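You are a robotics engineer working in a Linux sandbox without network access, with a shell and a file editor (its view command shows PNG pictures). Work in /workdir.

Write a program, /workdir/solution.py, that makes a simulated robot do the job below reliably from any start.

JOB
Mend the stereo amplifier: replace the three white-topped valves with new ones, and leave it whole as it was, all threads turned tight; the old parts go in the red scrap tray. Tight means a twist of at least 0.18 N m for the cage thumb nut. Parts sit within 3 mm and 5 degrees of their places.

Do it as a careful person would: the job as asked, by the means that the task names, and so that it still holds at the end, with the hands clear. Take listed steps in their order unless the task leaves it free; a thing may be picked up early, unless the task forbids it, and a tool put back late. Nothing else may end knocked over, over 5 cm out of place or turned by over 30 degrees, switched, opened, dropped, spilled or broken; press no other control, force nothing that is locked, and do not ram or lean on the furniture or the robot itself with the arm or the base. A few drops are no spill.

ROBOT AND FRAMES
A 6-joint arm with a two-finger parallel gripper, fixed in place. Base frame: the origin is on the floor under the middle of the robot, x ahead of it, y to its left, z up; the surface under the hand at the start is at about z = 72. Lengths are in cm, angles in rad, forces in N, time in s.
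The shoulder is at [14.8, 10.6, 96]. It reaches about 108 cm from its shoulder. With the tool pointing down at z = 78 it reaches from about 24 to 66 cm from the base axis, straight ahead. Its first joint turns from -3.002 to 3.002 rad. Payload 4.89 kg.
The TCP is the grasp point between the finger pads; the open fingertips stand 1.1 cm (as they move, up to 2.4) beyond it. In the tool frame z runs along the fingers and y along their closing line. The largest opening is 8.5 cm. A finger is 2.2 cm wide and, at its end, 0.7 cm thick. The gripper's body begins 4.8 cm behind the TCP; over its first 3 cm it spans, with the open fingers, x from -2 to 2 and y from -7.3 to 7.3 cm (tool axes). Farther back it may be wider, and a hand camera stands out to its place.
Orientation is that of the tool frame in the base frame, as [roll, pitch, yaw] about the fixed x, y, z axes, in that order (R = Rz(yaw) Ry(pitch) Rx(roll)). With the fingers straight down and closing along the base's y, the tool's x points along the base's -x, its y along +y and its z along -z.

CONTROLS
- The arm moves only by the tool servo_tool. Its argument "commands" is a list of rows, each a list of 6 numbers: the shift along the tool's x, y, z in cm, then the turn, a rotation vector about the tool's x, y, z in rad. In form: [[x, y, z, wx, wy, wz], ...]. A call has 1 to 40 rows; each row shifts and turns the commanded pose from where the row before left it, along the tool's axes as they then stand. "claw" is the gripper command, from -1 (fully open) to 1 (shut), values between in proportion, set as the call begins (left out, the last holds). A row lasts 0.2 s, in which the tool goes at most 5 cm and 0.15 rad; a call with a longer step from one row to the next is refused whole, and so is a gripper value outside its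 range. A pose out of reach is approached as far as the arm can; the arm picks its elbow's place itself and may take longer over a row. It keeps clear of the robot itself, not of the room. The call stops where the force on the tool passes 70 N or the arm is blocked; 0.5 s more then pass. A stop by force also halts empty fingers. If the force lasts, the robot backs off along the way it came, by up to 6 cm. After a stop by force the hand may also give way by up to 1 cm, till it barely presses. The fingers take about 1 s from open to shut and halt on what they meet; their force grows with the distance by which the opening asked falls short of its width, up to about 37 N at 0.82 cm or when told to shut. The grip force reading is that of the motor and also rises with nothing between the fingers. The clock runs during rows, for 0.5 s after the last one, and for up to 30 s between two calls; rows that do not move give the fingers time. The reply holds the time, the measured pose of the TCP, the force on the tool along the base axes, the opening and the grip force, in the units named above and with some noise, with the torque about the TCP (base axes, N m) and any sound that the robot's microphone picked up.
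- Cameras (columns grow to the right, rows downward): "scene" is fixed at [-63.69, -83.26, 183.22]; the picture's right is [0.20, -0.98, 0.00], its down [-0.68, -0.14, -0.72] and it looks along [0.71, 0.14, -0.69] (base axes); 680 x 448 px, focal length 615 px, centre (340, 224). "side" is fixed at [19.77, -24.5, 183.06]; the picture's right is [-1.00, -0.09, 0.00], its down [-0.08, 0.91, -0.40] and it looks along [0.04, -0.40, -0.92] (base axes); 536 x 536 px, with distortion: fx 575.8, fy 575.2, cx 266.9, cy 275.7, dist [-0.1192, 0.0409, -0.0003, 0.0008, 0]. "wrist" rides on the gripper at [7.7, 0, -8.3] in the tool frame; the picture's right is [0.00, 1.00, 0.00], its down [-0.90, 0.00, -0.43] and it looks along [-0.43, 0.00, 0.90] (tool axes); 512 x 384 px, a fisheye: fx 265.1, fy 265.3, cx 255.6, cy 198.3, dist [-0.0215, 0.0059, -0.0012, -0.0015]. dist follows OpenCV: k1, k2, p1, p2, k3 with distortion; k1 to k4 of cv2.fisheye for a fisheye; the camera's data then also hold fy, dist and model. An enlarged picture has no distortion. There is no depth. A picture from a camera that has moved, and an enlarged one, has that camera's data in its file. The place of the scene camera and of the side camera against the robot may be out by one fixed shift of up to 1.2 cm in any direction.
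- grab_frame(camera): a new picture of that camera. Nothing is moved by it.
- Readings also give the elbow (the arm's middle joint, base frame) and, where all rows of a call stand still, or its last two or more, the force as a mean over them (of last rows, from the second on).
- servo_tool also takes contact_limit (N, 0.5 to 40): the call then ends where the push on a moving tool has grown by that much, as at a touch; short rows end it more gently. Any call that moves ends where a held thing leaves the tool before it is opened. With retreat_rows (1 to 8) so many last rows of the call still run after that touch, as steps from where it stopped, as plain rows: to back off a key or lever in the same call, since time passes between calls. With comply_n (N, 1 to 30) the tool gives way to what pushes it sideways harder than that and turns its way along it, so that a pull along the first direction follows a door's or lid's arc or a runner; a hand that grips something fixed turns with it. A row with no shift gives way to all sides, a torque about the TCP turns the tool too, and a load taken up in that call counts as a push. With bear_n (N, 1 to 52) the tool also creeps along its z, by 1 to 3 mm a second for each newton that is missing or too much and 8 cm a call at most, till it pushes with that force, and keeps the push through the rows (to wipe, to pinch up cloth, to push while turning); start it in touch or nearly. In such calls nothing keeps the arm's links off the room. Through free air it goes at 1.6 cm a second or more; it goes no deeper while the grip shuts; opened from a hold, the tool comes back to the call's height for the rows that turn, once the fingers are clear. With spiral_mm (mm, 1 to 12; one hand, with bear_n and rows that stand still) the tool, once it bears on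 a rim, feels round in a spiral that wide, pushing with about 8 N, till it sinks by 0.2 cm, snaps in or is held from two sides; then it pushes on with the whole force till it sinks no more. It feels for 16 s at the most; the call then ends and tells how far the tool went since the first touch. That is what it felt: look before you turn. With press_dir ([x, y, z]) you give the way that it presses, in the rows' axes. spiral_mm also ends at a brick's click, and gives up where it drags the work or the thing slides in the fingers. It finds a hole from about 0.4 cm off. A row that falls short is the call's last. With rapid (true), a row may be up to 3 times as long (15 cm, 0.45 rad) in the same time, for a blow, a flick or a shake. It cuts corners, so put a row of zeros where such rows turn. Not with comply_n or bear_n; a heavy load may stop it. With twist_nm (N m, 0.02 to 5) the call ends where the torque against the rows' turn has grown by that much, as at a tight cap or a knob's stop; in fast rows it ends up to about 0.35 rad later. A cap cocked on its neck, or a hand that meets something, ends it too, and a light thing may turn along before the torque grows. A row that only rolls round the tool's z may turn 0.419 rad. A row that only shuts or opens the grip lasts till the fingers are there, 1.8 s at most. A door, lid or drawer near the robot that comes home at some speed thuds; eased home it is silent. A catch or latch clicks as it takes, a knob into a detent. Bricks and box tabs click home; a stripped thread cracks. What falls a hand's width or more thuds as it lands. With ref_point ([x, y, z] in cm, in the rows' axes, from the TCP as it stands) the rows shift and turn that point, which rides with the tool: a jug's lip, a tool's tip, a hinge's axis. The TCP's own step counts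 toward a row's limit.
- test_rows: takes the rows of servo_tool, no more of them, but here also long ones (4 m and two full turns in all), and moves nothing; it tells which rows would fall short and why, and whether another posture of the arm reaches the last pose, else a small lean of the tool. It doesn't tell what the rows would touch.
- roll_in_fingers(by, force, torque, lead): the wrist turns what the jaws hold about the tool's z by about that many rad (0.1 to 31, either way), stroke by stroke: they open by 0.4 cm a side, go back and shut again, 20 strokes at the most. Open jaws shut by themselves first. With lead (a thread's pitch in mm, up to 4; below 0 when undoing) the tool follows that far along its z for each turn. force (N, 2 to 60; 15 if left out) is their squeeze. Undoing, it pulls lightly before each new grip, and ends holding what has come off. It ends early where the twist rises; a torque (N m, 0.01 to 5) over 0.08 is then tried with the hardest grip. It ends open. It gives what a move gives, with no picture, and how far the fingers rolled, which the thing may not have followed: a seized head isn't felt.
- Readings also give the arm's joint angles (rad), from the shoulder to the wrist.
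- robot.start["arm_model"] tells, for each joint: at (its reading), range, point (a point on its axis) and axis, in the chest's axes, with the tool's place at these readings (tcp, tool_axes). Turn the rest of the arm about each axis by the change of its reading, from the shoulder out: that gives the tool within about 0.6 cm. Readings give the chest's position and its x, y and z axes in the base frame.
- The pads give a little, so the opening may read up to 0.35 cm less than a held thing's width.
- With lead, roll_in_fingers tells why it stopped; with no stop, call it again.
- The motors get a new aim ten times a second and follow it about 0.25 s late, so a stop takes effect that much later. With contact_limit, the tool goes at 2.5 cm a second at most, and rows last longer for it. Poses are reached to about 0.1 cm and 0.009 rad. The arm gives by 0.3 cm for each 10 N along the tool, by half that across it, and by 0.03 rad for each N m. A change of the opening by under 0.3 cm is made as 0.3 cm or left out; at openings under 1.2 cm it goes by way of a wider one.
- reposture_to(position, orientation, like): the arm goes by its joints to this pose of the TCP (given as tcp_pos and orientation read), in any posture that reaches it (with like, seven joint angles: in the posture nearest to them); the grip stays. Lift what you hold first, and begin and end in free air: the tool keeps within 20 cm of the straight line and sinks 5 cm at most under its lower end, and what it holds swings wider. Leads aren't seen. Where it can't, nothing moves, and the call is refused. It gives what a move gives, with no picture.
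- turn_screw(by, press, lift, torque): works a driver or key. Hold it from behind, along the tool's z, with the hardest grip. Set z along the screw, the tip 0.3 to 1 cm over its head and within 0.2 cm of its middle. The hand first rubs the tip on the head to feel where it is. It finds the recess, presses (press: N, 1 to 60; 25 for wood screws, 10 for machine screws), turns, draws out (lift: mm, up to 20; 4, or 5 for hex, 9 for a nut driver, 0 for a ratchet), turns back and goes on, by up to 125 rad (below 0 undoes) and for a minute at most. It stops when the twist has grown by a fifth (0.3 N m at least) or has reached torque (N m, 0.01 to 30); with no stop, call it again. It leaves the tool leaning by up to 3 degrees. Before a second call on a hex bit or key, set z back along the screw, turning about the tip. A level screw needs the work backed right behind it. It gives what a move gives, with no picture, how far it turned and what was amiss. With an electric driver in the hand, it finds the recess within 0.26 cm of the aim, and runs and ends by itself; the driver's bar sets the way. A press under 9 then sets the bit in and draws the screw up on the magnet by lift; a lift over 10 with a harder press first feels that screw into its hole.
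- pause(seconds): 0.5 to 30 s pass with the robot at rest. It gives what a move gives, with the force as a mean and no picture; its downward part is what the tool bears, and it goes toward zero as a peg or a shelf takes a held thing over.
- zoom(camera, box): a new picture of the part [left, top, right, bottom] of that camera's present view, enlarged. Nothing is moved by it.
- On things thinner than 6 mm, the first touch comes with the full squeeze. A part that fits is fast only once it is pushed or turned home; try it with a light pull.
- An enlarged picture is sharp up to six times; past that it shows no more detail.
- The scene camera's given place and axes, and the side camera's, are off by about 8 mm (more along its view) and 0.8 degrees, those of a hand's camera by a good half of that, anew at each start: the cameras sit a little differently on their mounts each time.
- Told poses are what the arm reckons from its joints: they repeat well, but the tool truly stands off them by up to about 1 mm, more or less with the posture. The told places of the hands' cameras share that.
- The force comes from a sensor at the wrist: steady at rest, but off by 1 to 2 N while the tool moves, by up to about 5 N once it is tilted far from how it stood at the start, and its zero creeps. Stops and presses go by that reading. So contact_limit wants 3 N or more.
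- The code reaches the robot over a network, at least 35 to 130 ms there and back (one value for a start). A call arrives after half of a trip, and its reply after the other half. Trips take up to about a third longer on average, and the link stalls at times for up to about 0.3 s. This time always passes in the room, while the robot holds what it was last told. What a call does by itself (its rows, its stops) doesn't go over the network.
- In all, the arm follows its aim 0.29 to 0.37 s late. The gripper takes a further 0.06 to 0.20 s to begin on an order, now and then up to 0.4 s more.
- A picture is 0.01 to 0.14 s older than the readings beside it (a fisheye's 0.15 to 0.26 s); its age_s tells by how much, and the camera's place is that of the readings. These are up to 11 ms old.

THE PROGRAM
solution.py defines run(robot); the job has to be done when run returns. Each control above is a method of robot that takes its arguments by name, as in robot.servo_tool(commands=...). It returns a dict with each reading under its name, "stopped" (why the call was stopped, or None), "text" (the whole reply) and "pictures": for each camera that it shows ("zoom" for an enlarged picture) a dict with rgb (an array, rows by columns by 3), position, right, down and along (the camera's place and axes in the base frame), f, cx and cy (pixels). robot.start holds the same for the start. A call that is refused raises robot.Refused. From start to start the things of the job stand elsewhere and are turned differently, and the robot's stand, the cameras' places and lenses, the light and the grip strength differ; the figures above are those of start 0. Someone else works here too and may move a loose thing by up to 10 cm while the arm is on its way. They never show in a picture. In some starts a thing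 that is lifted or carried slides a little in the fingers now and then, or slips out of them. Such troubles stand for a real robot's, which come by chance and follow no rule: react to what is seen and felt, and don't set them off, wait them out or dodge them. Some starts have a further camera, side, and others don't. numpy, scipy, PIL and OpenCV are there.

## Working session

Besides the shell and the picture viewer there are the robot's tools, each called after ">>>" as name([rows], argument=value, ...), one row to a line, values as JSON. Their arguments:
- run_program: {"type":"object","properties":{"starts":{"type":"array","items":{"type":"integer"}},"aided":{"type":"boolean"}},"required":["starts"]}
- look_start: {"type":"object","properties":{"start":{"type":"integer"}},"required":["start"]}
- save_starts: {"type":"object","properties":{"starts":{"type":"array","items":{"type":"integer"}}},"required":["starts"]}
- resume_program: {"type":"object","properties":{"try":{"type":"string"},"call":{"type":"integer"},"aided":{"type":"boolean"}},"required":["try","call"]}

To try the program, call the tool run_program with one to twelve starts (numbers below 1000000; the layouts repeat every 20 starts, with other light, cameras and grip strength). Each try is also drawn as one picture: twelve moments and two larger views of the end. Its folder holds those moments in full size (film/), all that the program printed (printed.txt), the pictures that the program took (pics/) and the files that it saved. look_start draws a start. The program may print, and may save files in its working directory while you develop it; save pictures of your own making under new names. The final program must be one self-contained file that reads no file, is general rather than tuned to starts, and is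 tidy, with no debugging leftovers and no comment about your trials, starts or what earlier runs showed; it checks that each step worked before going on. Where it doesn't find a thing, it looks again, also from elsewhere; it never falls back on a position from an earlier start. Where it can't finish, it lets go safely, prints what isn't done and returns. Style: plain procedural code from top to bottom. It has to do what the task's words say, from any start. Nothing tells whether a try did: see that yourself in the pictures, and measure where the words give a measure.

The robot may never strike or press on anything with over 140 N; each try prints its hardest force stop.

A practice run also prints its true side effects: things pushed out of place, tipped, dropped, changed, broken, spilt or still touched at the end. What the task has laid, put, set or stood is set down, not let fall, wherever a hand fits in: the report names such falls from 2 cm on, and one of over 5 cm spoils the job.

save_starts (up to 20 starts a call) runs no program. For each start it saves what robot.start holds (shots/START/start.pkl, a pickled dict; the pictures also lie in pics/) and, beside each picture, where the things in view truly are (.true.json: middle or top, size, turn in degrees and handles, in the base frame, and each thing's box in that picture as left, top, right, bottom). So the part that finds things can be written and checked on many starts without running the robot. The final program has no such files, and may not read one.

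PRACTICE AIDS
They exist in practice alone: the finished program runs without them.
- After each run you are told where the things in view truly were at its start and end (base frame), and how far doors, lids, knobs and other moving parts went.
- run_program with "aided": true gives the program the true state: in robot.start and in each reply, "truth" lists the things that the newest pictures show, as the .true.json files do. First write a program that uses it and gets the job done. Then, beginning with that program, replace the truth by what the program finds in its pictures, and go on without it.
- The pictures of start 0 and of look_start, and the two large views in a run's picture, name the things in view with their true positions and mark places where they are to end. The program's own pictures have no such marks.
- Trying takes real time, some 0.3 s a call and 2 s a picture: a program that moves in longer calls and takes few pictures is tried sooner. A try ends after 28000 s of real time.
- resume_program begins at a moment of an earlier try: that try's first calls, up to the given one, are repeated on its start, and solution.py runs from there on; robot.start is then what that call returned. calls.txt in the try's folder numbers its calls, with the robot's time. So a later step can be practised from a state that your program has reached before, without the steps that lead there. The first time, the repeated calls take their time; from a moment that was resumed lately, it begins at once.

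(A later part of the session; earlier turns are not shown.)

```bash
cd /workdir && sed -n 1,480p solution.py
```

```text
"""Replaces the white-topped valves of the stereo amplifier and closes it again.

Lengths are in cm. The pose of a thing is (x, y, z, yaw) of the middle of its underside. The
amplifier's own origin lies midway between its two studs, x along the valves, y to the back.
"""
import cv2
import numpy as np
from scipy.optimize import least_squares
from scipy.spatial.transform import Rotation

Mishap = RuntimeError
UP = np.array([0.0, 0.0, 1.0])
STILL = [0.0] * 6
BENCH_Z = 72 + 2.8  # top of the repair board, until it has been felt

# The amplifier and its parts; heights are above the board.
STUD_X = (-10.8, 10.8)
SOCKET_X = (-6.9, -2.3, 2.3, 6.9)
HOLDER_X = (-5.5, 0.0, 5.5)
DECK, SOCKET_TOP, NUT_SEAT, STUD_TOP = 5.2, 5.4, 16.5, 16.6
CAGE_PLATE, CAGE_TOP = 9.9, 12.8
NUT_HEIGHT, NUT_WIDTH, HANDLE_WIDTH = 1.4, 2.75, 1.4
VALVE_LENGTH, VALVE_WIDTH, VALVE_IN_SOCKET, VALVE_IN_HOLDER = 8.5, 3.1, 5.3, 0.5
TRAY_FLOOR, TRAY_RIM, TRAY_LANES = 0.4, 3.5, (4.7, 0.0, -4.7)
LEDGES = (0, -2.8, DECK, 11.2, DECK + CAGE_PLATE)  # where a dropped nut may come to rest
THREAD, RISE = 12 * np.pi, 0.1 / (2 * np.pi)  # the turn that takes a nut off, and its rise for each radian
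TIGHT = 0.18
VALVE_FLATS = np.pi / 12  # a valve is twelve-sided, and two of its flats face this far from the amplifier's y
WHITE_TOP = 4.2  # the least area that the top of a lying valve shows from above

# The hand. Heights of the tool are above the board, or above the top of the part that it grips.
SURVEY, CARRY_CAGE, CARRY_VALVE, CARRY_NUT = 40.0, 32.2, 28.2, 22.5
NUT_GRIP, CAGE_GRIP, VALVE_GRIP, SHUT_TIPS = 1.1, -0.2, -1.7, 2.37
WRIST_END, STROKE = 2.85, 5.7
PINCH_LEANS, LEAN_BACK, LEAN_FORTH = np.radians([0, -15, 15, -25, 25, -35, 40]), np.radians(-35), np.radians(55)
# The fingers, the body and the camera as balls: x, y, z in the tool frame, and radius.
HAND = np.array([(0, side * y, z, radius) for side in (-1, 1) for y, z, radius in
                 ((2.3, 0.8, 1.1), (2.9, -1.2, 1.3), (4.3, -3, 1.8), (5.3, -5, 2.2), (2, -5.5, 2.4), (5.3, -7.5, 2.2))]
                + [(0, 0, z, 6) for z in (-11, -14.5, -18, -22, -26)] + [(8.5, 0, -8.5, 3)])

# Shapes as boxes: x from, x to, y from, y to, z from, z to, colour.
BEIGE, CREAM, BLACK, MESH = (170, 160, 138), (195, 187, 150), (48, 47, 50), (72, 68, 58)
WALNUT, CHERRY, PINE, RED, SMOKE = (98, 62, 42), (142, 92, 62), (185, 145, 85), (175, 45, 42), (60, 55, 50)
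AMPLIFIER = [(-13.6, 13.6, -4.4, 12.3, 0, DECK, CREAM),
             (-14.5, -13.6, -4.5, 12.5, 0, 5.4, WALNUT), (13.6, 14.5, -4.5, 12.5, 0, 5.4, WALNUT),
             *[(x - 3.2, x + 3.2, 6.2, 11.2, DECK, 11.2, BLACK) for x in (-8, 0, 8)]]
CAGE = [(-12.2, 12.2, -3.4, 3.4, 0, 9.8, MESH), (-12.2, 12.2, -1.3, 1.3, 9.8, CAGE_PLATE, BLACK),
        (-3.5, 3.5, -0.7, 0.7, 11.4, CAGE_TOP, CHERRY)]
CONTROLS = [(-9.9, -9.3, -6, -4.4, 1.8, 3.3, None), (8.4, 10.8, -5.7, -4.4, 1.5, 3.9, None)]
NUT = [(-1.4, 1.4, -1.4, 1.4, 0, NUT_HEIGHT, None)]
CLOSED_AMPLIFIER = AMPLIFIER + [(*box[:4], box[4] + DECK, box[5] + DECK, box[6]) for box in CAGE]
HOLDER = [(-8.2, 8.2, -2.7, 2.7, 0, 1.2, PINE), *[(x - 1.2, x + 1.2, -1.2, 1.2, 1.2, 8.6, SMOKE) for x in HOLDER_X]]
TRAY = [(-8.2, 8.2, -5.7, 5.7, 0, TRAY_FLOOR, RED),
        *[(-8.6, 8.6, y - .2, y + .2, 0, TRAY_RIM, RED) for y in (-5.9, 5.9)],
        *[(x - .2, x + .2, -5.7, 5.7, 0, TRAY_RIM, RED) for x in (-8.4, 8.4)]]

# Round features as circles: radius, and height above the point that is sought.
WHEEL_RINGS, BOSS_RINGS, BORE_RINGS = [(1.4, 0)], [(0.75, 0)], [(0.33, 0)]
NUT_RINGS = WHEEL_RINGS + BORE_RINGS
OVERTURNED_RINGS = [(1.4, -0.6)] + BOSS_RINGS + BORE_RINGS
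HOLE_RINGS = [(0.51, 0)]
SOCKET_RINGS = [(1.74, 0), (0.97, 0)]
VALVE_RINGS = [(1.5, -1.6), (1.2, -0.9)]
# What faces up of a nut on its rim, wheel and boss: from and to along its axis, and half the width.
STANDING_NUT = [(-0.25, 0.75, 1.05), (-0.75, -0.15, 0.55)]


# ---------------------------------------------------------------- pictures

def turned(yaw):
    return Rotation.from_euler('z', yaw).as_matrix()


def at(pose, x, y, z):
    """The point (x, y, z) of a thing, in the base frame."""
    return pose[:3] + turned(pose[3]) @ np.array([x, y, z], float)


def within(pose, points):
    """Base-frame points in a thing's own frame."""
    return (points - pose[:3]) @ turned(pose[3])


def view_of(picture, mount=np.zeros(6)):
    """A picture with its camera's place; mount corrects that by a turn and a shift in the camera's axes."""
    axes = np.array([picture['right'], picture['down'], picture['along']], float).T
    return dict(picture, eye=picture['position'] + axes @ mount[3:],
                axes=axes @ Rotation.from_rotvec(mount[:3]).as_matrix())


def pixels(view, points):
    x, y, z = np.moveaxis((points - view['eye']) @ view['axes'], -1, 0)
    k = view.get('dist')
    if view.get('model') == 'fisheye':
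        radius = np.hypot(x, y) + 1e-9
        angle = np.arctan2(radius, z)
        scale = angle * np.polyval([*k[::-1], 1], angle ** 2) / radius
    else:
        scale = 1 / np.maximum(z, 1e-3)
        if k is not None:
            square = np.minimum((x * x + y * y) * scale ** 2, 1)
            scale = scale * (1 + k[0] * square + k[1] * square ** 2)
    return view['f'] * x * scale + view['cx'], view.get('fy', view['f']) * y * scale + view['cy']


def sample(view, image, points, border=cv2.BORDER_REPLICATE):
    """The image's values at a two-dimensional array of points."""
    u, v = pixels(view, points)
    return cv2.remap(image, u.astype(np.float32), v.astype(np.float32), cv2.INTER_LINEAR, borderMode=border)


def level_grid(centre, half, step, axes=np.eye(3)):
    ticks = np.arange(-round(half / step), round(half / step) + 1) * step
    x, y = np.meshgrid(ticks, ticks)
    return centre + x[..., None] * axes[:, 0] + y[..., None] * axes[:, 1]


def softened(view, image, point, blur):
    """The image blurred by so many cm at that point."""
    return cv2.GaussianBlur(image, (0, 0), max(blur * view['f'] / np.linalg.norm(point - view['eye']), 0.5))


def tones(rgb):
    """Brightness and two hues, on scales where light and colour cast only add a constant."""
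    r, g, b = np.moveaxis(np.log(np.asarray(rgb, np.float32) + 12), -1, 0)
    return np.stack([(r + g + b) / 3, 1.5 * (r - g), 1.5 * (g - b)], -1)


# ---------------------------------------------------------------- finding shapes

def skin(shape, spacing):
    """Points on a shape and on the board round it, with their tones."""
    low, high = np.min([box[0:4:2] for box in shape], 0) - 3, np.max([box[1:4:2] for box in shape], 0) + 3
    points, colours = [], []
    for box in [(low[0], high[0], low[1], high[1], 0, 0, BEIGE)] + [box for box in shape if box[6]]:
        ends = np.reshape(box[:6], (3, 2))
        ticks = [np.linspace(a, b, 2 * int(np.ceil((b - a) / spacing)) + 1)[1::2] for a, b in ends]
        for axis, side in ((0, 0), (0, 1), (1, 0), (1, 1), (2, 1)):
            if axis == 2 or ends[2, 1] - ends[2, 0] > 1:
                face = [[ends[axis, side] + 0.02 * (side - 0.5)] if i == axis else ticks[i] for i in range(3)]
                points += np.stack(np.meshgrid(*face), -1).reshape(-1, 3).tolist()
                colours += [np.multiply(box[6], 1 if axis == 2 else 0.75)] * (len(points) - len(colours))
    return np.array(points), tones(colours)


def unhidden(shape, points, eye):
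    """Which points are not covered by the shape itself, seen from eye."""
    ends = np.array([box[:6] for box in shape], float).reshape(-1, 3, 2)
    cuts = (ends[None] - points[:, None, :, None]) / (eye - points + 1e-9)[:, None, :, None]
    enter, leave = cuts.min(3).max(2), cuts.max(3).min(2)
    return ~((enter < leave) & (leave > 0)).any(1)


def likeness(view, image, points, wanted, poses):
    """For each pose, the share of the shape's pattern that the picture shows there."""
    cos, sin = np.cos(poses[:, 3:]), np.sin(poses[:, 3:])
    x, y, z = points.T
    placed = np.stack([cos * x - sin * y + poses[:, :1], sin * x + cos * y + poses[:, 1:2], z + poses[:, 2:3]], -1)
    seen = sample(view, image, placed, cv2.BORDER_CONSTANT)
    seen = seen - seen.mean(1, keepdims=True)
    wanted = wanted - wanted.mean(0)
    power = (wanted ** 2).sum()
    return np.einsum('ijk,jk->i', seen, wanted) / np.sqrt(power * np.maximum((seen ** 2).sum((1, 2)), power / 4))


def refine_shape(view, image, shape, surface, pose):
    points, wanted = surface
    moves = np.stack(np.meshgrid([0, -1, 1], [0, -1, 1], [0], [0, -0.08, 0.08]), -1).reshape(-1, 4)
    for step in (1.5, 0.7, 0.3, 0.12):
        shown = unhidden(shape, points, within(pose, view['eye']))
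        soft = softened(view, image, pose[:3], 0.15 + step / 2)
        for _ in range(6):
            scores = likeness(view, soft, points[shown], wanted[shown], pose + step * moves)
            pose = pose + step * moves[scores.argmax()]
            if scores.argmax() == 0:
                break
    return scores.max(), pose


def find_shape(view, shape, centre, reach, yaws=np.arange(-np.pi, np.pi, np.pi / 12)):
    """Score and pose of the best match of a shape that stands within reach of centre."""
    image = tones(view['rgb'])
    soft = softened(view, image, centre, 1.2)
    places = level_grid(centre, reach, 2.5).reshape(-1, 3)
    places = places[np.linalg.norm(places - centre, axis=1) <= reach]
    points, wanted = skin(shape, 2.5)
    guesses = []
    for yaw in yaws:
        shown = unhidden(shape, points, within(np.r_[centre, yaw], view['eye']))
        poses = np.c_[places, np.full(len(places), yaw)]
        scores = likeness(view, soft, points[shown], wanted[shown], poses)
        guesses.append((scores.max(), poses[scores.argmax()]))
    guesses.sort(key=lambda guess: -guess[0])
    surface = skin(shape, 0.8)
    return max((refine_shape(view, image, shape, surface, pose) for _, pose in guesses[:6]), key=lambda fit: fit[0])


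# ---------------------------------------------------------------- finding circles

def ring_map(view, image, centre, reach, step, ring):
    """For each place round centre, the share of a circle's outline that shows as an edge."""
    radius, height = ring
    margin = int(radius / step) + 4
    grid = level_grid(centre + height * UP, (round(reach / step) + margin) * step, step)
    level = sample(view, image, grid)
    dx, dy = (cv2.Sobel(level, cv2.CV_32F, *order) / 8 for order in ((1, 0), (0, 1)))
    power = (dx * dx + dy * dy).sum(-1) + 0.02 ** 2
    x, y = np.meshgrid(*[np.arange(-margin, margin + 1)] * 2)
    band = np.exp(-0.5 * (np.hypot(x, y) - radius / step) ** 2)
    twice = 2 * np.arctan2(y, x)
    share = sum(cv2.filter2D(edge.sum(-1) / power, -1, band * wave / band.sum())
                for edge, wave in ((dx * dx - dy * dy, np.cos(twice)), (2 * dx * dy, np.sin(twice))))
    return share[margin:-margin, margin:-margin]


def ring_edge(view, image, centre, ring, span):
    """The points of the sharpest edge near a circle, relative to its centre in its plane."""
    radius, height = ring
    angles = np.linspace(0, 2 * np.pi, 72, endpoint=False)
    spokes = np.c_[np.cos(angles), np.sin(angles), np.zeros_like(angles)]
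    radii = radius + np.linspace(-span, span, 25)
    profile = sample(view, image, centre + height * UP + radii[:, None] * spokes[:, None])
    slope = np.linalg.norm(profile[:, 4:] - profile[:, :-4], axis=-1)
    peak = slope.argmax(1)
    good = (peak > 0) & (peak < slope.shape[1] - 1) & (slope.max(1) > 0.02)
    return (radii[2:-2][peak, None] * spokes)[good, :2]


def find_rings(view, rings, guess, reach, heights=(0,)):
    """Score and centre of the best set of level, coaxial circles near guess, trying these changes of height."""
    step = max(0.03, reach / 120, np.linalg.norm(guess - view['eye']) / view['f'])
    image = softened(view, np.log(view['rgb'].astype(np.float32) + 25), guess, 0.6 * step)
    score, centre = -1, guess
    for height in heights:
        ray = guess - view['eye']
        middle = guess + ray * height / ray[2]
        share = np.mean([ring_map(view, image, middle, reach, step, ring) for ring in rings], 0)
        if share.max() > score:
            score, centre = share.max(), level_grid(middle, reach, step).reshape(-1, 3)[share.argmax()]
    for span in (0.04 + 2 * step, 0.03 + step):
        edges = [ring_edge(view, image, centre, ring, span) for ring in rings]
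        if sum(map(len, edges)) < 20:
            return 0, centre
        fit = least_squares(lambda c: np.concatenate([np.linalg.norm(edge - c[:2], axis=1) - radius
                                                      for edge, radius in zip(edges, c[2:])]),
                            [0, 0, *[ring[0] for ring in rings]], loss='cauchy', f_scale=0.015)
        centre = centre + np.r_[fit.x[:2], 0]
        rings = [(radius, ring[1]) for radius, ring in zip(fit.x[2:], rings)]
    return score, centre


def fit_mount(sightings, points, height=None):
    """The wrist camera's mount and the points that agree best with its (picture, index, point seen) sightings."""
    rays = [(view['eye'], view['axes'], np.array([view['right'], view['down'], view['along']]).T, view['position'],
             index, seen) for view, index, seen in sightings]

    def errors(guess):
        turn, found = Rotation.from_rotvec(guess[:3]).as_matrix(), guess[6:].reshape(-1, 3)
        misses = []
        for eye, axes, told, position, index, seen in rays:
            ray = told @ turn @ axes.T @ (seen - eye)
            misses += list(np.cross(found[index] - position - told @ guess[3:6], ray / np.linalg.norm(ray)) / 0.015)
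        level = found[:, 2] - (found[:, 2].mean() if height is None else height)
        return np.r_[misses, guess[:3] / 0.012, guess[3:6] / 0.5, level / 0.04]

    scales = np.r_[[0.01] * 3, [0.3] * (3 + np.size(points))]
    fit = least_squares(errors, np.r_[np.zeros(6), np.ravel(points)], x_scale=scales)
    fit = least_squares(errors, fit.x, loss='soft_l1', f_scale=2.0, x_scale='jac')
    miss = np.linalg.norm(fit.fun[:3 * len(rays)].reshape(-1, 3), axis=1) * 0.015
    return fit.x[:6], fit.x[6:].reshape(-1, 3), miss


# ---------------------------------------------------------------- finding a nut on its rim

def standing_nut_map(view, centre, reach, yaw):
    """Places round centre, and how well each shows the bluish T of a nut on its rim whose wheel faces yaw."""
    x, y, _ = np.moveaxis(level_grid(np.zeros(3), 1.8, 0.1), -1, 0)
    pattern = np.any([(low < x) & (x < high) & (np.abs(y) < half) for low, high, half in STANDING_NUT], 0)
    pattern = cv2.GaussianBlur(pattern.astype(np.float32), (0, 0), 1)
    blue = softened(view, -tones(view['rgb'])[..., 2], centre, 0.05)
    level = sample(view, blue, level_grid(centre, reach + 1.8, 0.1, turned(yaw)))
    spots = cv2.morphologyEx(level, cv2.MORPH_TOPHAT, np.ones((21, 21)))
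    match, contrast = (cv2.matchTemplate(spots, pattern, way) for way in (cv2.TM_CCOEFF_NORMED, cv2.TM_CCOEFF))
    scores = np.minimum(match, contrast / (0.08 * pattern.size * pattern.var()))
    return level_grid(centre, reach, 0.1, turned(yaw)).reshape(-1, 3), scores.ravel()


def fit_standing_nut(view, guess, reach):
    """Score, middle and yaw of the best match of a nut on its rim near guess, in a view from above."""
    fits = []
    for yaw in np.radians(np.arange(0, 360, 6)):
        places, scores = standing_nut_map(view, guess, reach, yaw)
        fits.append((scores.max(), places[scores.argmax()], yaw))
    return max(fits, key=lambda fit: fit[0])


# ---------------------------------------------------------------- moving the arm

def note(arm, reading):
    arm.update(reading=reading, place=np.array(reading['tcp_pos'], float),
               axes=Rotation.from_euler('xyz', reading['orientation']).as_matrix())


def arm_of(robot):
    """What is known of the arm: its measured and commanded pose, and its camera in the tool frame."""
    arm = dict(robot=robot, mount=np.zeros(6), held=None, refuge=None)
    note(arm, robot.start)
    picture = robot.start['pictures']['wrist']
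    lens = {name: picture[name] @ arm['axes'] for name in ('right', 'down', 'along')}
    arm.update(aim=arm['place'], aim_axes=arm['axes'],
               lens=dict(picture, position=(picture['position'] - arm['place']) @ arm['axes'], **lens),
               pivot=np.add(robot.start['chest position'], robot.start['arm_model']['point'][0]))
    return arm


def downward(yaw):
    """The tool's axes with the fingers straight down and the camera on the side that yaw points to."""
    return turned(yaw) @ np.diag([1.0, -1.0, -1.0])


def leaning(yaw, lean):
    """The same with the fingertips swung by lean towards the camera's side."""
    return downward(yaw) @ Rotation.from_euler('y', lean).as_matrix()


def levelled(axes):
    return downward(np.arctan2(axes[1, 0], axes[0, 0]))


def bearing(arm, place):
    return np.arctan2(place[1] - arm['pivot'][1], place[0] - arm['pivot'][0])


def wrapped(angle):
    return (angle + np.pi) % (2 * np.pi) - np.pi


def wrist(arm):
    return arm['reading']['joint angles'][-1]


def heard(arm, sound):
    return any(line.startswith('heard') and sound in line for line in arm['reading']['text'].splitlines())


def servo(arm, rows, **options):
    """Runs the rows and keeps track of the commanded pose. True if a touch or a twist ended them."""
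    rows, begin = np.array(rows, float), arm['aim']
    note(arm, arm['robot'].servo_tool(commands=rows.tolist(), **options))
    for row in rows:
        arm['aim'] = arm['aim'] + arm['aim_axes'] @ row[:3]
        arm['aim_axes'] = arm['aim_axes'] @ Rotation.from_rotvec(row[3:]).as_matrix()
    stop = arm['reading']['stopped'] or ''
    if "row's line" in stop and not rows[:, 3:].sum(0).round(1).any():
        way = (arm['aim'] - begin) / max(np.linalg.norm(arm['aim'] - begin), 1e-6)
        arm['aim'] = begin + way * ((arm['place'] - begin) @ way)
    elif stop:
        arm.update(aim=arm['place'], aim_axes=arm['axes'])
    if 'left the tool' in stop:
        arm['held'] = None
        raise Mishap('a part slipped out of the fingers')
    if stop and 'asked' not in stop and 'spiral_mm' not in options:
        raise Mishap('the arm was stopped')
    if 'out of reach' in arm['reading']['text']:
        arm.update(aim=arm['place'], aim_axes=arm['axes'])
        raise Mishap('a place is out of reach')
    return bool(stop)


def row_between(place, axes, goal, goal_axes):
    return np.r_[(goal - place) @ axes, Rotation.from_matrix(axes.T @ goal_axes).as_rotvec()]


def go(arm, place, axes=None, step=4.0, **options):
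    """Moves straight to a pose, step cm a row, and comes to rest. True if a touch ended the move."""
    whole = row_between(arm['aim'], arm['aim_axes'], place, arm['aim_axes'] if axes is None else axes)
    count = int(np.ceil(max(np.linalg.norm(whole[:3]) / step, np.linalg.norm(whole[3:]) / 0.14, 1)))
    rows = [np.r_[whole[:3] @ Rotation.from_rotvec(whole[3:] * i / count).as_matrix(), whole[3:]] / count
            for i in range(count)] + [STILL] * 2
    if any(servo(arm, rows[i:i + 40], **options) for i in range(0, len(rows), 40)):
        return True
    if np.linalg.norm(arm['reading']['force']) < 2:
        lean = Rotation.from_matrix(arm['axes'] @ arm['aim_axes'].T).as_rotvec()
        arm['aim'] = arm['place'] - np.clip(arm['place'] - arm['aim'], -0.07, 0.07)
        arm['aim_axes'] = Rotation.from_rotvec(-np.clip(lean, -0.0055, 0.0055)).as_matrix() @ arm['axes']
    return False


def roll(arm, angle, sink=0.0, **options):
    """Turns the tool about its own axis while it sinks by so much. True if a twist ended the turn."""
    count = max(int(np.ceil(abs(angle) / 0.4)), 1)
    return servo(arm, [[0, 0, sink / count, 0, 0, angle / count]] * count, **options)


def roll_needed(arm, place, axes):
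    """The roll to make here, the way that the wrist allows, before moving on to a downward pose."""
    swing = wrapped(bearing(arm, place) - bearing(arm, arm['aim']))
    turn = row_between(arm['aim'], arm['aim_axes'], place, axes)[5]
    return np.clip(wrapped(wrist(arm) + swing + turn) - swing, -WRIST_END, WRIST_END) - wrist(arm)


def at_height(place, z):
    return np.r_[place[:2], z]


def rise(arm, z, **options):
    return z > arm['aim'][2] + 0.2 and go(arm, at_height(arm['aim'], z), **options)


def travel(arm, place, axes, z=None):
    """Rises to the height z, passes over to a downward pose and comes down to it."""
    rise(arm, place[2] if z is None else z)
    angle = roll_needed(arm, place, axes)
    if abs(angle) > 0.7:
        roll(arm, angle)
    if z is not None and z > place[2] + 0.2:
        go(arm, at_height(place, z), axes)
    go(arm, place, axes)


def reachable(arm, poses):
    """Whether the arm can pass through these (place, axes) poses from where it is."""
    angle = roll_needed(arm, *poses[0])
    poses = [(arm['aim'], arm['aim_axes'] @ turned(angle))] + list(poses)
    rows = [[0, 0, 0, 0, 0, angle / 2]] * 2 + [row_between(*a, *b).tolist() for a, b in zip(poses, poses[1:])]
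    return 'every row is in reach' in arm['robot'].test_rows(commands=np.array(rows, float).tolist())['text']


def swing_over(arm, place):
    """Turns the whole arm towards a place high over the bench and moves there. False if it cannot."""
    heading, pivot = bearing(arm, place), arm['pivot']
    angle = wrapped(heading - bearing(arm, arm['aim']))
    turns = [turned(part) for part in np.linspace(0, angle, int(abs(angle) / 0.1) + 2)[1:]]
    way = [(pivot + turn @ (arm['aim'] - pivot), turn @ arm['aim_axes']) for turn in turns]
    way.append((place, downward(heading + np.pi)))
    if not reachable(arm, way):
        return False
    for pose in way:
        go(arm, *pose)
    return True


def lower(arm, z):
    """Sinks slowly to the height z through what should be free air."""
    if go(arm, at_height(arm['aim'], z), step=0.4, contact_limit=6):
        raise Mishap('something is in the way of the hand')


def feel_down(arm, z):
    """Creeps down till it touches, at most to the height z. True if it touched."""
    return go(arm, at_height(arm['aim'], z), step=0.1, contact_limit=4)


def feel_in(arm, push, width):
    """Bears down with the held part and feels round for its seat in a spiral."""
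    servo(arm, [STILL] * 3, bear_n=push, spiral_mm=width)
    arm.update(aim=arm['place'], aim_axes=arm['axes'])


def set_jaws(arm, opening):
    servo(arm, [STILL], claw=1 - 2 * opening / 8.5)
    arm.update(held=None, refuge=None)


def grip(arm, width):
    servo(arm, [STILL], claw=1)
    arm['held'] = width
    check_hold(arm)


def check_hold(arm):
    if abs(arm['reading']['width'] - arm['held']) > 0.4:
        arm['held'] = None
        raise Mishap('the fingers do not hold the part')


def bring_over(arm, point, target):
    """Shifts the tool so that a point in its frame, as measured, stands right above target."""
    miss = at_height(target - arm['place'] - arm['axes'] @ point, 0)
    if np.linalg.norm(miss) > 0.05:
```

```bash
cd /workdir && sed -n 480,900p solution.py
```

```text
    if np.linalg.norm(miss) > 0.05:
        go(arm, arm['aim'] + miss)


def gaps_to(things, points):
    """How far each point is from the nearest of these (pose, shape) things."""
    gaps = []
    for pose, shape in things:
        ends = np.array([box[:6] for box in shape], float).reshape(-1, 3, 2)
        local = within(pose, points)[:, None]
        gaps.append(np.linalg.norm(local - np.clip(local, ends[..., 0], ends[..., 1]), axis=-1).min(1))
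    return np.min(gaps, 0)


def clearance(place, axes, things):
    """How far the hand and its camera stay from these things."""
    return np.min(gaps_to(things, place + HAND[:, :3] @ axes.T) - HAND[:, 3])


# ---------------------------------------------------------------- looking from the wrist

def look(arm):
    return view_of(arm['robot'].grab_frame(camera='wrist')['pictures']['wrist'], arm['mount'])


def look_closely(arm, point, half=2.6):
    """An enlarged view of so many cm round a point."""
    lens = arm['lens']
    sides = {name: arm['axes'] @ lens[name] for name in ('right', 'down', 'along')}
    view = view_of(dict(lens, position=arm['place'] + arm['axes'] @ lens['position'], **sides), arm['mount'])
    size = int(np.clip(half * view['f'] / np.linalg.norm(point - view['eye']), 43, 150))
    u, v = np.clip(pixels(view, point), size, np.array(lens['rgb'].shape[1::-1]) - size).astype(int).tolist()
    picture = arm['robot'].zoom(camera='wrist', box=[u - size, v - size, u + size, v + size])['pictures']['zoom']
    return view_of(picture, arm['mount'])


def rings_seen(arm, rings, guess, reach, least=0.45):
    """The centre of such circles near guess, or None."""
    score, centre = find_rings(look_closely(arm, guess, reach + rings[0][0] + 0.6), rings, guess, reach)
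    return centre if score > least else None


def camera_over(arm, point, z, axes):
    """The place of the tool at height z from which its camera looks straight down on a point."""
    return at_height(point - axes[:, 0] * arm['lens']['position'][0], z)


# ---------------------------------------------------------------- finding the work

def across(pose):
    """Downward tool axes that close along a thing's x, with the camera at its front."""
    return downward(pose[3] - np.pi / 2)


def along(pose):
    """Downward tool axes that close along a thing's y."""
    return downward(pose[3] + np.pi)


def amplifier_in(view):
    ahead = view['axes'][:, 2]
    return find_shape(view, CLOSED_AMPLIFIER, view['eye'] + ahead * (BENCH_Z - view['eye'][2]) / ahead[2], 50)[1]


def amplifier_guesses(arm):
    """Likely poses of the amplifier: from the first pictures, then from a sweep to both sides."""
    pictures, first = arm['robot'].start['pictures'], bearing(arm, arm['place'])
    for camera in ('scene', 'side', 'wrist'):
        if camera in pictures:
            yield amplifier_in(view_of(pictures[camera]))
    for swing in (0, 0.6, 1.2, -0.6, -1.2):
        if swing_over(arm, at_height(arm['pivot'] + turned(first + swing) @ [60, 0, 0], BENCH_Z + SURVEY)):
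            yield amplifier_in(look(arm))


def measure_amplifier(arm, amp):
    """Sights both nuts from several sides, which also shows how the wrist camera sits, and feels the height."""
    travel(arm, at(amp, 0, 2, SURVEY), across(amp))
    nuts = np.array([at(amp, x, 0, NUT_SEAT) for x in STUD_X])
    views = [(look_closely(arm, nut, 4.5), index) for index, nut in enumerate(nuts)]
    scores, nuts = zip(*[find_rings(view, NUT_RINGS, nuts[index], 2.5, (-2, -1, 0, 1, 2)) for view, index in views])
    eye = views[0][0]['eye']
    rays = (nuts - eye) / (eye - nuts)[:, 2:]
    nuts = eye + rays * np.ptp(STUD_X) / np.linalg.norm(rays[1] - rays[0])
    if min(scores) < 0.35 or abs(nuts[0, 2] - amp[2] - NUT_SEAT) > 4:
        return None
    for index, turns in enumerate(((0, 2, -1.7), (-1.7, 2, 0))):
        for turn in turns:
            axes, nut = turned(turn) @ across(amp), nuts[index]
            travel(arm, nut + 5.7 * UP if turn else camera_over(arm, nut, nut[2] + 7.7, axes), axes)
            views.append((look_closely(arm, nut, 3.2), index))
    set_jaws(arm, 0)
    for reach, heights in ((1.5, np.arange(-1.2, 1.3, 0.4)), (0.3, (0,))):
        sightings = []
        for view, index in views:
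            view = view_of(view, arm['mount'])
            score, seen = find_rings(view, NUT_RINGS, nuts[index], reach, heights)
            if score > 0.35:
                sightings.append((view, index, seen))
        if min(sum(index == i for _, index, _ in sightings) for i in (0, 1)) < 3:
            return None
        arm['mount'], nuts, miss = fit_mount(sightings, nuts)
    board = felt_height(arm, nuts[1], across(amp)) - STUD_TOP
    arm['mount'], nuts, miss = fit_mount(sightings, nuts, board + NUT_SEAT)
    span = nuts[1] - nuts[0]
    if np.median(miss) > 0.06 or abs(np.linalg.norm(span) - np.ptp(STUD_X)) > 0.3:
        return None
    return np.r_[nuts.mean(0)[:2], board, np.arctan2(span[1], span[0])]


def felt_height(arm, top, axes):
    """The height at which the shut fingers touch a thing whose top should be here."""
    travel(arm, top + (SHUT_TIPS + 3.3) * UP, axes)
    lower(arm, top[2] + SHUT_TIPS + 1.5)
    if not feel_down(arm, top[2] + SHUT_TIPS - 1.5):
        raise Mishap('a thing is not where it was seen')
    return arm['place'][2] - SHUT_TIPS


def find_amplifier(arm):
    for guess in amplifier_guesses(arm):
        arm['mount'] = np.zeros(6)
        if swing_over(arm, guess[:3] + SURVEY * UP):
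            score, rough = find_shape(look(arm), CLOSED_AMPLIFIER, guess[:3], 20)
            amp = measure_amplifier(arm, rough) if score > 0.45 else None
            rise(arm, BENCH_Z + SURVEY)
            if amp is not None:
                return amp
    raise Mishap('the amplifier was not found')


def views_of_board(arm, amp):
    """Views from above the amplifier and from as far to each side as the arm gets."""
    views = []
    for choices in ((0,), (20, 10), (-20, -10)):
        for x in choices:
            if reachable(arm, [(at(amp, x, 2, SURVEY), across(amp))]):
                travel(arm, at(amp, x, 2, SURVEY), across(amp))
                views.append(look(arm))
                break
    return views


def beside_amplifier(views, amp, shape, name):
    """The pose of a symmetric thing on the board to either side of the amplifier, from the first view that shows it."""
    for view in views:
        for side in (at(amp, -28, 3, 0), at(amp, 28, 3, 0)):
            score, pose = find_shape(view, shape, side, 13)
            if score > 0.5 and np.linalg.norm(pose[:3] - side) < 15:
                return np.r_[pose[:3], amp[3] + wrapped(2 * (pose[3] - amp[3])) / 2]
    raise Mishap(f'{name} was not found')


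def bare_board(views, amp, grid):
    """Which points of the grid have the colour of the board in front of the amplifier."""
    bare = np.zeros(grid.shape[:2], bool)
    strip = np.array([[at(amp, x, -9, 0) for x in range(-14, 15)]])
    for view in views:
        image = tones(view['rgb'])
        change = cv2.GaussianBlur(sample(view, image, grid), (0, 0), 0.7) - np.median(sample(view, image, strip)[0], 0)
        bare |= (np.hypot(change[..., 1], change[..., 2]) < 0.16) & (change[..., 0] > -0.6)
    return cv2.morphologyEx(bare.astype(np.uint8), cv2.MORPH_CLOSE, np.ones((3, 3)))


def free_place(arm, amp, grid, bare, things, half, wanted, axes):
    """The pose nearest to wanted, in easy reach, where so large a footprint lies on bare board, clear of things."""
    size = tuple(2 * int(h / 0.5) + 1 for h in half[::-1])
    places = grid[cv2.erode(bare, np.ones(size)) > 0]
    for pose, shape in things:
        corners = within(amp, np.array([at(pose, x, y, 0) for box in shape for x in box[:2] for y in box[2:4]]))
        local = within(amp, places)
        gap = np.abs(local - np.clip(local, corners.min(0), corners.max(0)))[:, :2]
        places = places[(gap > np.add(half, 1.5)).any(1)]
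    while len(places):
        place = np.r_[places[np.linalg.norm(places - wanted, axis=1).argmin()], amp[3]]
        if reachable(arm, [(at(place, x, 0, z), axes) for x, z in ((0, CARRY_CAGE), (4, 5), (-4, 5))]):
            return place
        places = places[np.linalg.norm(places - place[:3], axis=1) > 4]
    raise Mishap('there is no room to put the parts down')


def survey_bench(arm, bench):
    """Finds the amplifier, the tray and the new valves, and picks places to put the cage and the nuts down."""
    amp = bench['amp'] = find_amplifier(arm)
    views = views_of_board(arm, amp)
    tray = beside_amplifier(views, amp, TRAY, 'the scrap tray')
    holder = beside_amplifier(views, amp, HOLDER, 'the holder with the new valves')
    grid = level_grid(amp[:3], 48, 0.5, turned(amp[3]))
    bare = bare_board(views, amp, grid)
    things = [(amp, AMPLIFIER + CONTROLS), (tray, TRAY), (holder, HOLDER)]
    side = -np.sign(within(amp, tray[:3])[0])
    cage_park = free_place(arm, amp, grid, bare, things, (12.2, 4.5), at(amp, 29 * side, -5, 0), along(amp))
    things.append((cage_park, CAGE))
    nut_parks = []
    for x in STUD_X:
        nut_parks.append(free_place(arm, amp, grid, bare, things, (4.5, 2), at(amp, x / 2, -10, 0), across(amp)))
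        things.append((nut_parks[-1], NUT))
    bench.update(tray=tray, holder=holder, spares=list(HOLDER_X), cage=amp + [0, 0, DECK, 0], cage_park=cage_park,
                 nuts=[at(amp, x, 0, NUT_SEAT - NUT_HEIGHT) for x in STUD_X], nut_parks=nut_parks)


# ---------------------------------------------------------------- setting down

def set_down(arm, place, axes, z):
    """Carries the held part at the height z to a pose of the tool, lowers it till it stands and lets go."""
    arm['refuge'] = None
    travel(arm, place + 4 * UP, axes, z)
    check_hold(arm)
    lower(arm, place[2] + 2.2)
    if not feel_down(arm, place[2] - 1):
        raise Mishap('there is nothing to stand on')
    set_jaws(arm, arm['held'] + 1.5)
    rise(arm, z)


def let_go(arm, bench):
    """Sets down whatever is still in the fingers at its refuge, and takes the hand clear."""
    if arm['held'] and arm['refuge']:
        set_down(arm, *arm['refuge'])
    set_jaws(arm, min(arm['reading']['width'] + 1.5, 8.5))
    board = bench['amp'][2] if 'amp' in bench else BENCH_Z
    rise(arm, board + DECK + CAGE_PLATE)
    rise(arm, board + CARRY_NUT, axes=levelled(arm['aim_axes']))
    if 'amp' in bench:
        go(arm, at(bench['amp'], 0, 0, CARRY_CAGE), levelled(arm['aim_axes']))


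# ---------------------------------------------------------------- loose nuts

def obstacles(bench):
    return [(bench['amp'], CLOSED_AMPLIFIER + CONTROLS), (bench['tray'], TRAY), (bench['holder'], HOLDER)]


def can_lie_at(bench, top):
    """Whether a loose nut can have its top here: it rests on what stands below, or else on the bench."""
    amp, grounds = bench['amp'], []
    for pose, shape in obstacles(bench):
        x, y, _ = within(pose, top)
        grounds += [box[5] for box in shape if box[0] < x < box[1] and box[2] < y < box[3] and box[6]]
    height = top[2] - NUT_HEIGHT - amp[2]
    on_stud = min(np.linalg.norm(top - at(amp, x, 0, NUT_SEAT)) for x in STUD_X) < 1.5
    return not on_stud and (abs(height - max(grounds)) < 0.6 if grounds else height < 0.6)


def nut_guesses(arm, bench, index):
    """Likely tops of a loose nut: where it was left, then all that is round and of its size on the bench."""
    amp, left = bench['amp'], bench['nuts'][index] + NUT_HEIGHT * UP
    nearest = np.clip(within(amp, left)[0], -24, 24)
    for x in (nearest, *sorted((-24, -16, -4, 4, 16, 24), key=lambda x: abs(x - nearest))):
        above = at(amp, x, 3, CARRY_CAGE)
        if reachable(arm, [(above, across(amp))]):
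            travel(arm, above, across(amp))
            yield left
            tiles = level_grid(at(amp, x, 0, NUT_HEIGHT), 16, 8, turned(amp[3]))[1:].reshape(-1, 3)
            for tile in tiles[np.linalg.norm((tiles - left)[:, :2], axis=1).argsort()]:
                view = look_closely(arm, tile, 7.5)
                fits = [find_rings(view, NUT_RINGS, tile, 5.5, (ledge,)) for ledge in LEDGES]
                score, guess = max(fits, key=lambda fit: fit[0] * can_lie_at(bench, fit[1]))
                if score > 0.48 and can_lie_at(bench, guess):
                    yield guess


def find_nut(arm, bench, index):
    """The point that a loose nut lies flat on, or None, and whether it lies upside down."""
    nuts = bench['nuts']
    for guess in nut_guesses(arm, bench, index):
        view = look_closely(arm, guess, 3.5)
        score, top = find_rings(view, OVERTURNED_RINGS, guess, 1.5)
        overturned = find_rings(view, BOSS_RINGS, top, 0.1)[0] > 0.25
        if not overturned or score < 0.6:
            score, top = find_rings(view, NUT_RINGS, guess, 1.5)
        if score > 0.58 and can_lie_at(bench, top):
            if np.linalg.norm(top - NUT_HEIGHT * UP - nuts[1 - index]) < 1.5:
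                nuts[1 - index] = nuts[index]
            nuts[index] = top - NUT_HEIGHT * UP
            return nuts[index], overturned
    return None, False


def find_standing_nut(arm, bench):
    """The point under a nut that stands on its rim on the open board, and the yaw that its wheel faces."""
    amp, things = bench['amp'], obstacles(bench)
    travel(arm, at(amp, 0, 2, CARRY_CAGE), across(amp))
    for view in views_of_board(arm, amp):
        places, scores = standing_nut_map(view, at(amp, 0, 0, NUT_HEIGHT), 42, amp[3])
        likely = (scores > 0.7) & (np.abs(within(amp, places)[:, 1]) < 13)
        places = places[likely][np.argsort(-scores[likely])]
        places = places[gaps_to(things, places) > 0.7]
        while len(places):
            guess, places = places[0], places[np.linalg.norm(places - places[0], axis=1) > 3]
            above = camera_over(arm, guess, amp[2] + CARRY_NUT, across(amp))
            if reachable(arm, [(above, across(amp))]):
                travel(arm, above, across(amp))
                score, middle, yaw = fit_standing_nut(look_closely(arm, guess, 4.5), guess, 1.5)
                if score > 0.72 and gaps_to(things, middle[None])[0] > 0.7:
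                    return middle - NUT_HEIGHT * UP, yaw
    raise Mishap('a nut was not found')


def pinch_pose(point, yaw, lean):
    """The pose in which leaning fingers flank a nut that lies on this point, their tips just clear."""
    axes = leaning(yaw, lean)
    return point + (0.2 + 1.05 * np.cos(lean) + 1.1 * abs(np.sin(lean))) * UP - 1.25 * axes[:, 2], axes


def room_at_nut(arm, bench, index, point, choices):
    """The first of these (yaw, lean, ...) with which the hand has room at a nut on this point and gets there."""
    amp, things = bench['amp'], obstacles(bench) + [(np.r_[bench['nuts'][1 - index], 0], NUT)]
    for yaw, *leans in choices:
        poses = [pinch_pose(point, yaw, lean) for lean in leans]
        above = [(at_height(poses[0][0], amp[2] + CARRY_NUT), axes) for axes in (downward(yaw), poses[0][1])]
        if min(clearance(*pose, things) for pose in poses) > 0.2 and reachable(arm, above + poses + above[:1]):
            return yaw, leans[0]
    raise Mishap('there is no room for the hand at a nut')


def reach_for_nut(arm, point, yaw, lean, z):
    """Comes down from the height z till the open fingers stand just over a loose nut; gives the place to grip at."""
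    place, axes = pinch_pose(point, yaw, lean)
    set_jaws(arm, NUT_WIDTH + 1.5)
    travel(arm, at_height(place, z), downward(yaw))
    go(arm, place + 13 * UP, axes)
    lower(arm, place[2] + 3.4)
    return place


def pinch_nut(arm, point, yaw, lean, z):
    """Grips a nut that lies flat, after one more look from close by."""
    place = reach_for_nut(arm, point, yaw, lean, z)
    top = rings_seen(arm, BORE_RINGS, point + NUT_HEIGHT * UP, 1, 0.7)
    if top is None:
        raise Mishap('a nut has moved')
    bring_over(arm, (point - place) @ leaning(yaw, lean), top)
    lower(arm, place[2])
    grip(arm, NUT_WIDTH)


def carry_nut(arm, point, yaw, lean, z):
    """Carries the held nut at the height z, with the hand upright, and sets it down on a point as it was taken."""
    place, axes = pinch_pose(point, yaw, lean)
    rise(arm, z)
    go(arm, arm['aim'], levelled(arm['aim_axes']))
    travel(arm, at_height(place, z), downward(yaw))
    set_down(arm, place, axes, z)
    go(arm, arm['aim'], downward(yaw))


def yaw_for_turning(arm, bench, index, point):
    yaws = [bearing(arm, point) + turn for turn in sorted(np.arange(-8, 9) / 4, key=abs)]
    return room_at_nut(arm, bench, index, point, [(yaw, LEAN_BACK, LEAN_FORTH) for yaw in yaws])[0]


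def quarter_turn(arm, point, yaw, gap):
    """Swings the held nut about the closing line, from the backward to the forward lean, and sets it down."""
    place, axes = pinch_pose(point, yaw, LEAN_FORTH)
    rise(arm, arm['aim'][2] + 1.5)
    go(arm, place + 1.5 * UP, axes)
    feel_down(arm, place[2] - 0.5)
    set_jaws(arm, NUT_WIDTH + gap)


def lay_nut_flat(arm, bench, index, point, yaw):
    """Lays down a nut that stands on its rim just behind this point, under the open fingers."""
    lower(arm, pinch_pose(point, yaw, LEAN_BACK)[0][2])
    grip(arm, NUT_WIDTH)
    quarter_turn(arm, point, yaw, 1.5)
    bench['nuts'][index] = point
    rise(arm, arm['aim'][2] + 2)
    rise(arm, bench['amp'][2] + CARRY_NUT, axes=downward(yaw))


def turn_nut_over(arm, bench, index, point):
    """Gives a nut two quarter turns; in between it stands on its rim."""
    yaw = yaw_for_turning(arm, bench, index, point)
    pinch_nut(arm, point, yaw, LEAN_BACK, bench['amp'][2] + CARRY_NUT)
    quarter_turn(arm, point, yaw, 0.5)
    point = point + turned(yaw) @ [1.7, 0, 0]
    place, axes = pinch_pose(point, yaw, LEAN_BACK)
    rise(arm, arm['aim'][2] + 0.7)
    go(arm, place + 0.7 * UP, axes)
    lay_nut_flat(arm, bench, index, point, yaw)


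def fetch_standing_nut(arm, bench, index, room):
    """Finds a nut that stands on its rim, carries it to where there is room and lays it flat."""
    z = bench['amp'][2] + CARRY_NUT
    point, facing = find_standing_nut(arm, bench)
    choices = [(facing + quarters * np.pi / 2 + skew, lean)
               for skew in (0, 0.3, -0.3) for lean in PINCH_LEANS for quarters in (1, -1, 0, 2)]
    yaw, lean = room_at_nut(arm, bench, index, point, choices)
    quarters, turning = round((yaw - facing) / (np.pi / 2)), yaw_for_turning(arm, bench, index, room)
    choices = [(turning + (quarters + more) * np.pi / 2, lean) for more in (0, 2)]
    parking, _ = room_at_nut(arm, bench, index, room, choices)
    lower(arm, reach_for_nut(arm, point, yaw, lean, z)[2])
    grip(arm, NUT_HEIGHT if quarters % 2 else NUT_WIDTH)
    bench['nuts'][index] = room
    carry_nut(arm, room, parking, lean, z)
    point = room + turned(turning) @ [NUT_HEIGHT / 2, 0, 0]
    reach_for_nut(arm, point, turning, LEAN_BACK, z)
    lay_nut_flat(arm, bench, index, point, turning)


def take_nut(arm, bench, index):
    """Picks a loose nut up; one that is cramped or not the right way up is first put right where there is room."""
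    amp, z, room = bench['amp'], bench['amp'][2] + CARRY_NUT, bench['cage_park'][:3]
    choices = [(amp[3] - np.pi / 2 + turn, lean) for lean in PINCH_LEANS
               for turn in sorted(np.arange(-12, 13) / 4, key=abs)]
    for _ in range(4):
        point, overturned = find_nut(arm, bench, index)
        if point is None:
            fetch_standing_nut(arm, bench, index, room)
        elif overturned and np.linalg.norm(point - room) < 4:
            turn_nut_over(arm, bench, index, point)
        else:
            yaw, lean = room_at_nut(arm, bench, index, point, choices)
            pinch_nut(arm, point, yaw, lean, z)
            if not overturned and not lean:
                return
            bench['nuts'][index] = room
            carry_nut(arm, room, yaw, lean, z)
    raise Mishap('a nut cannot be put the right way up')
```

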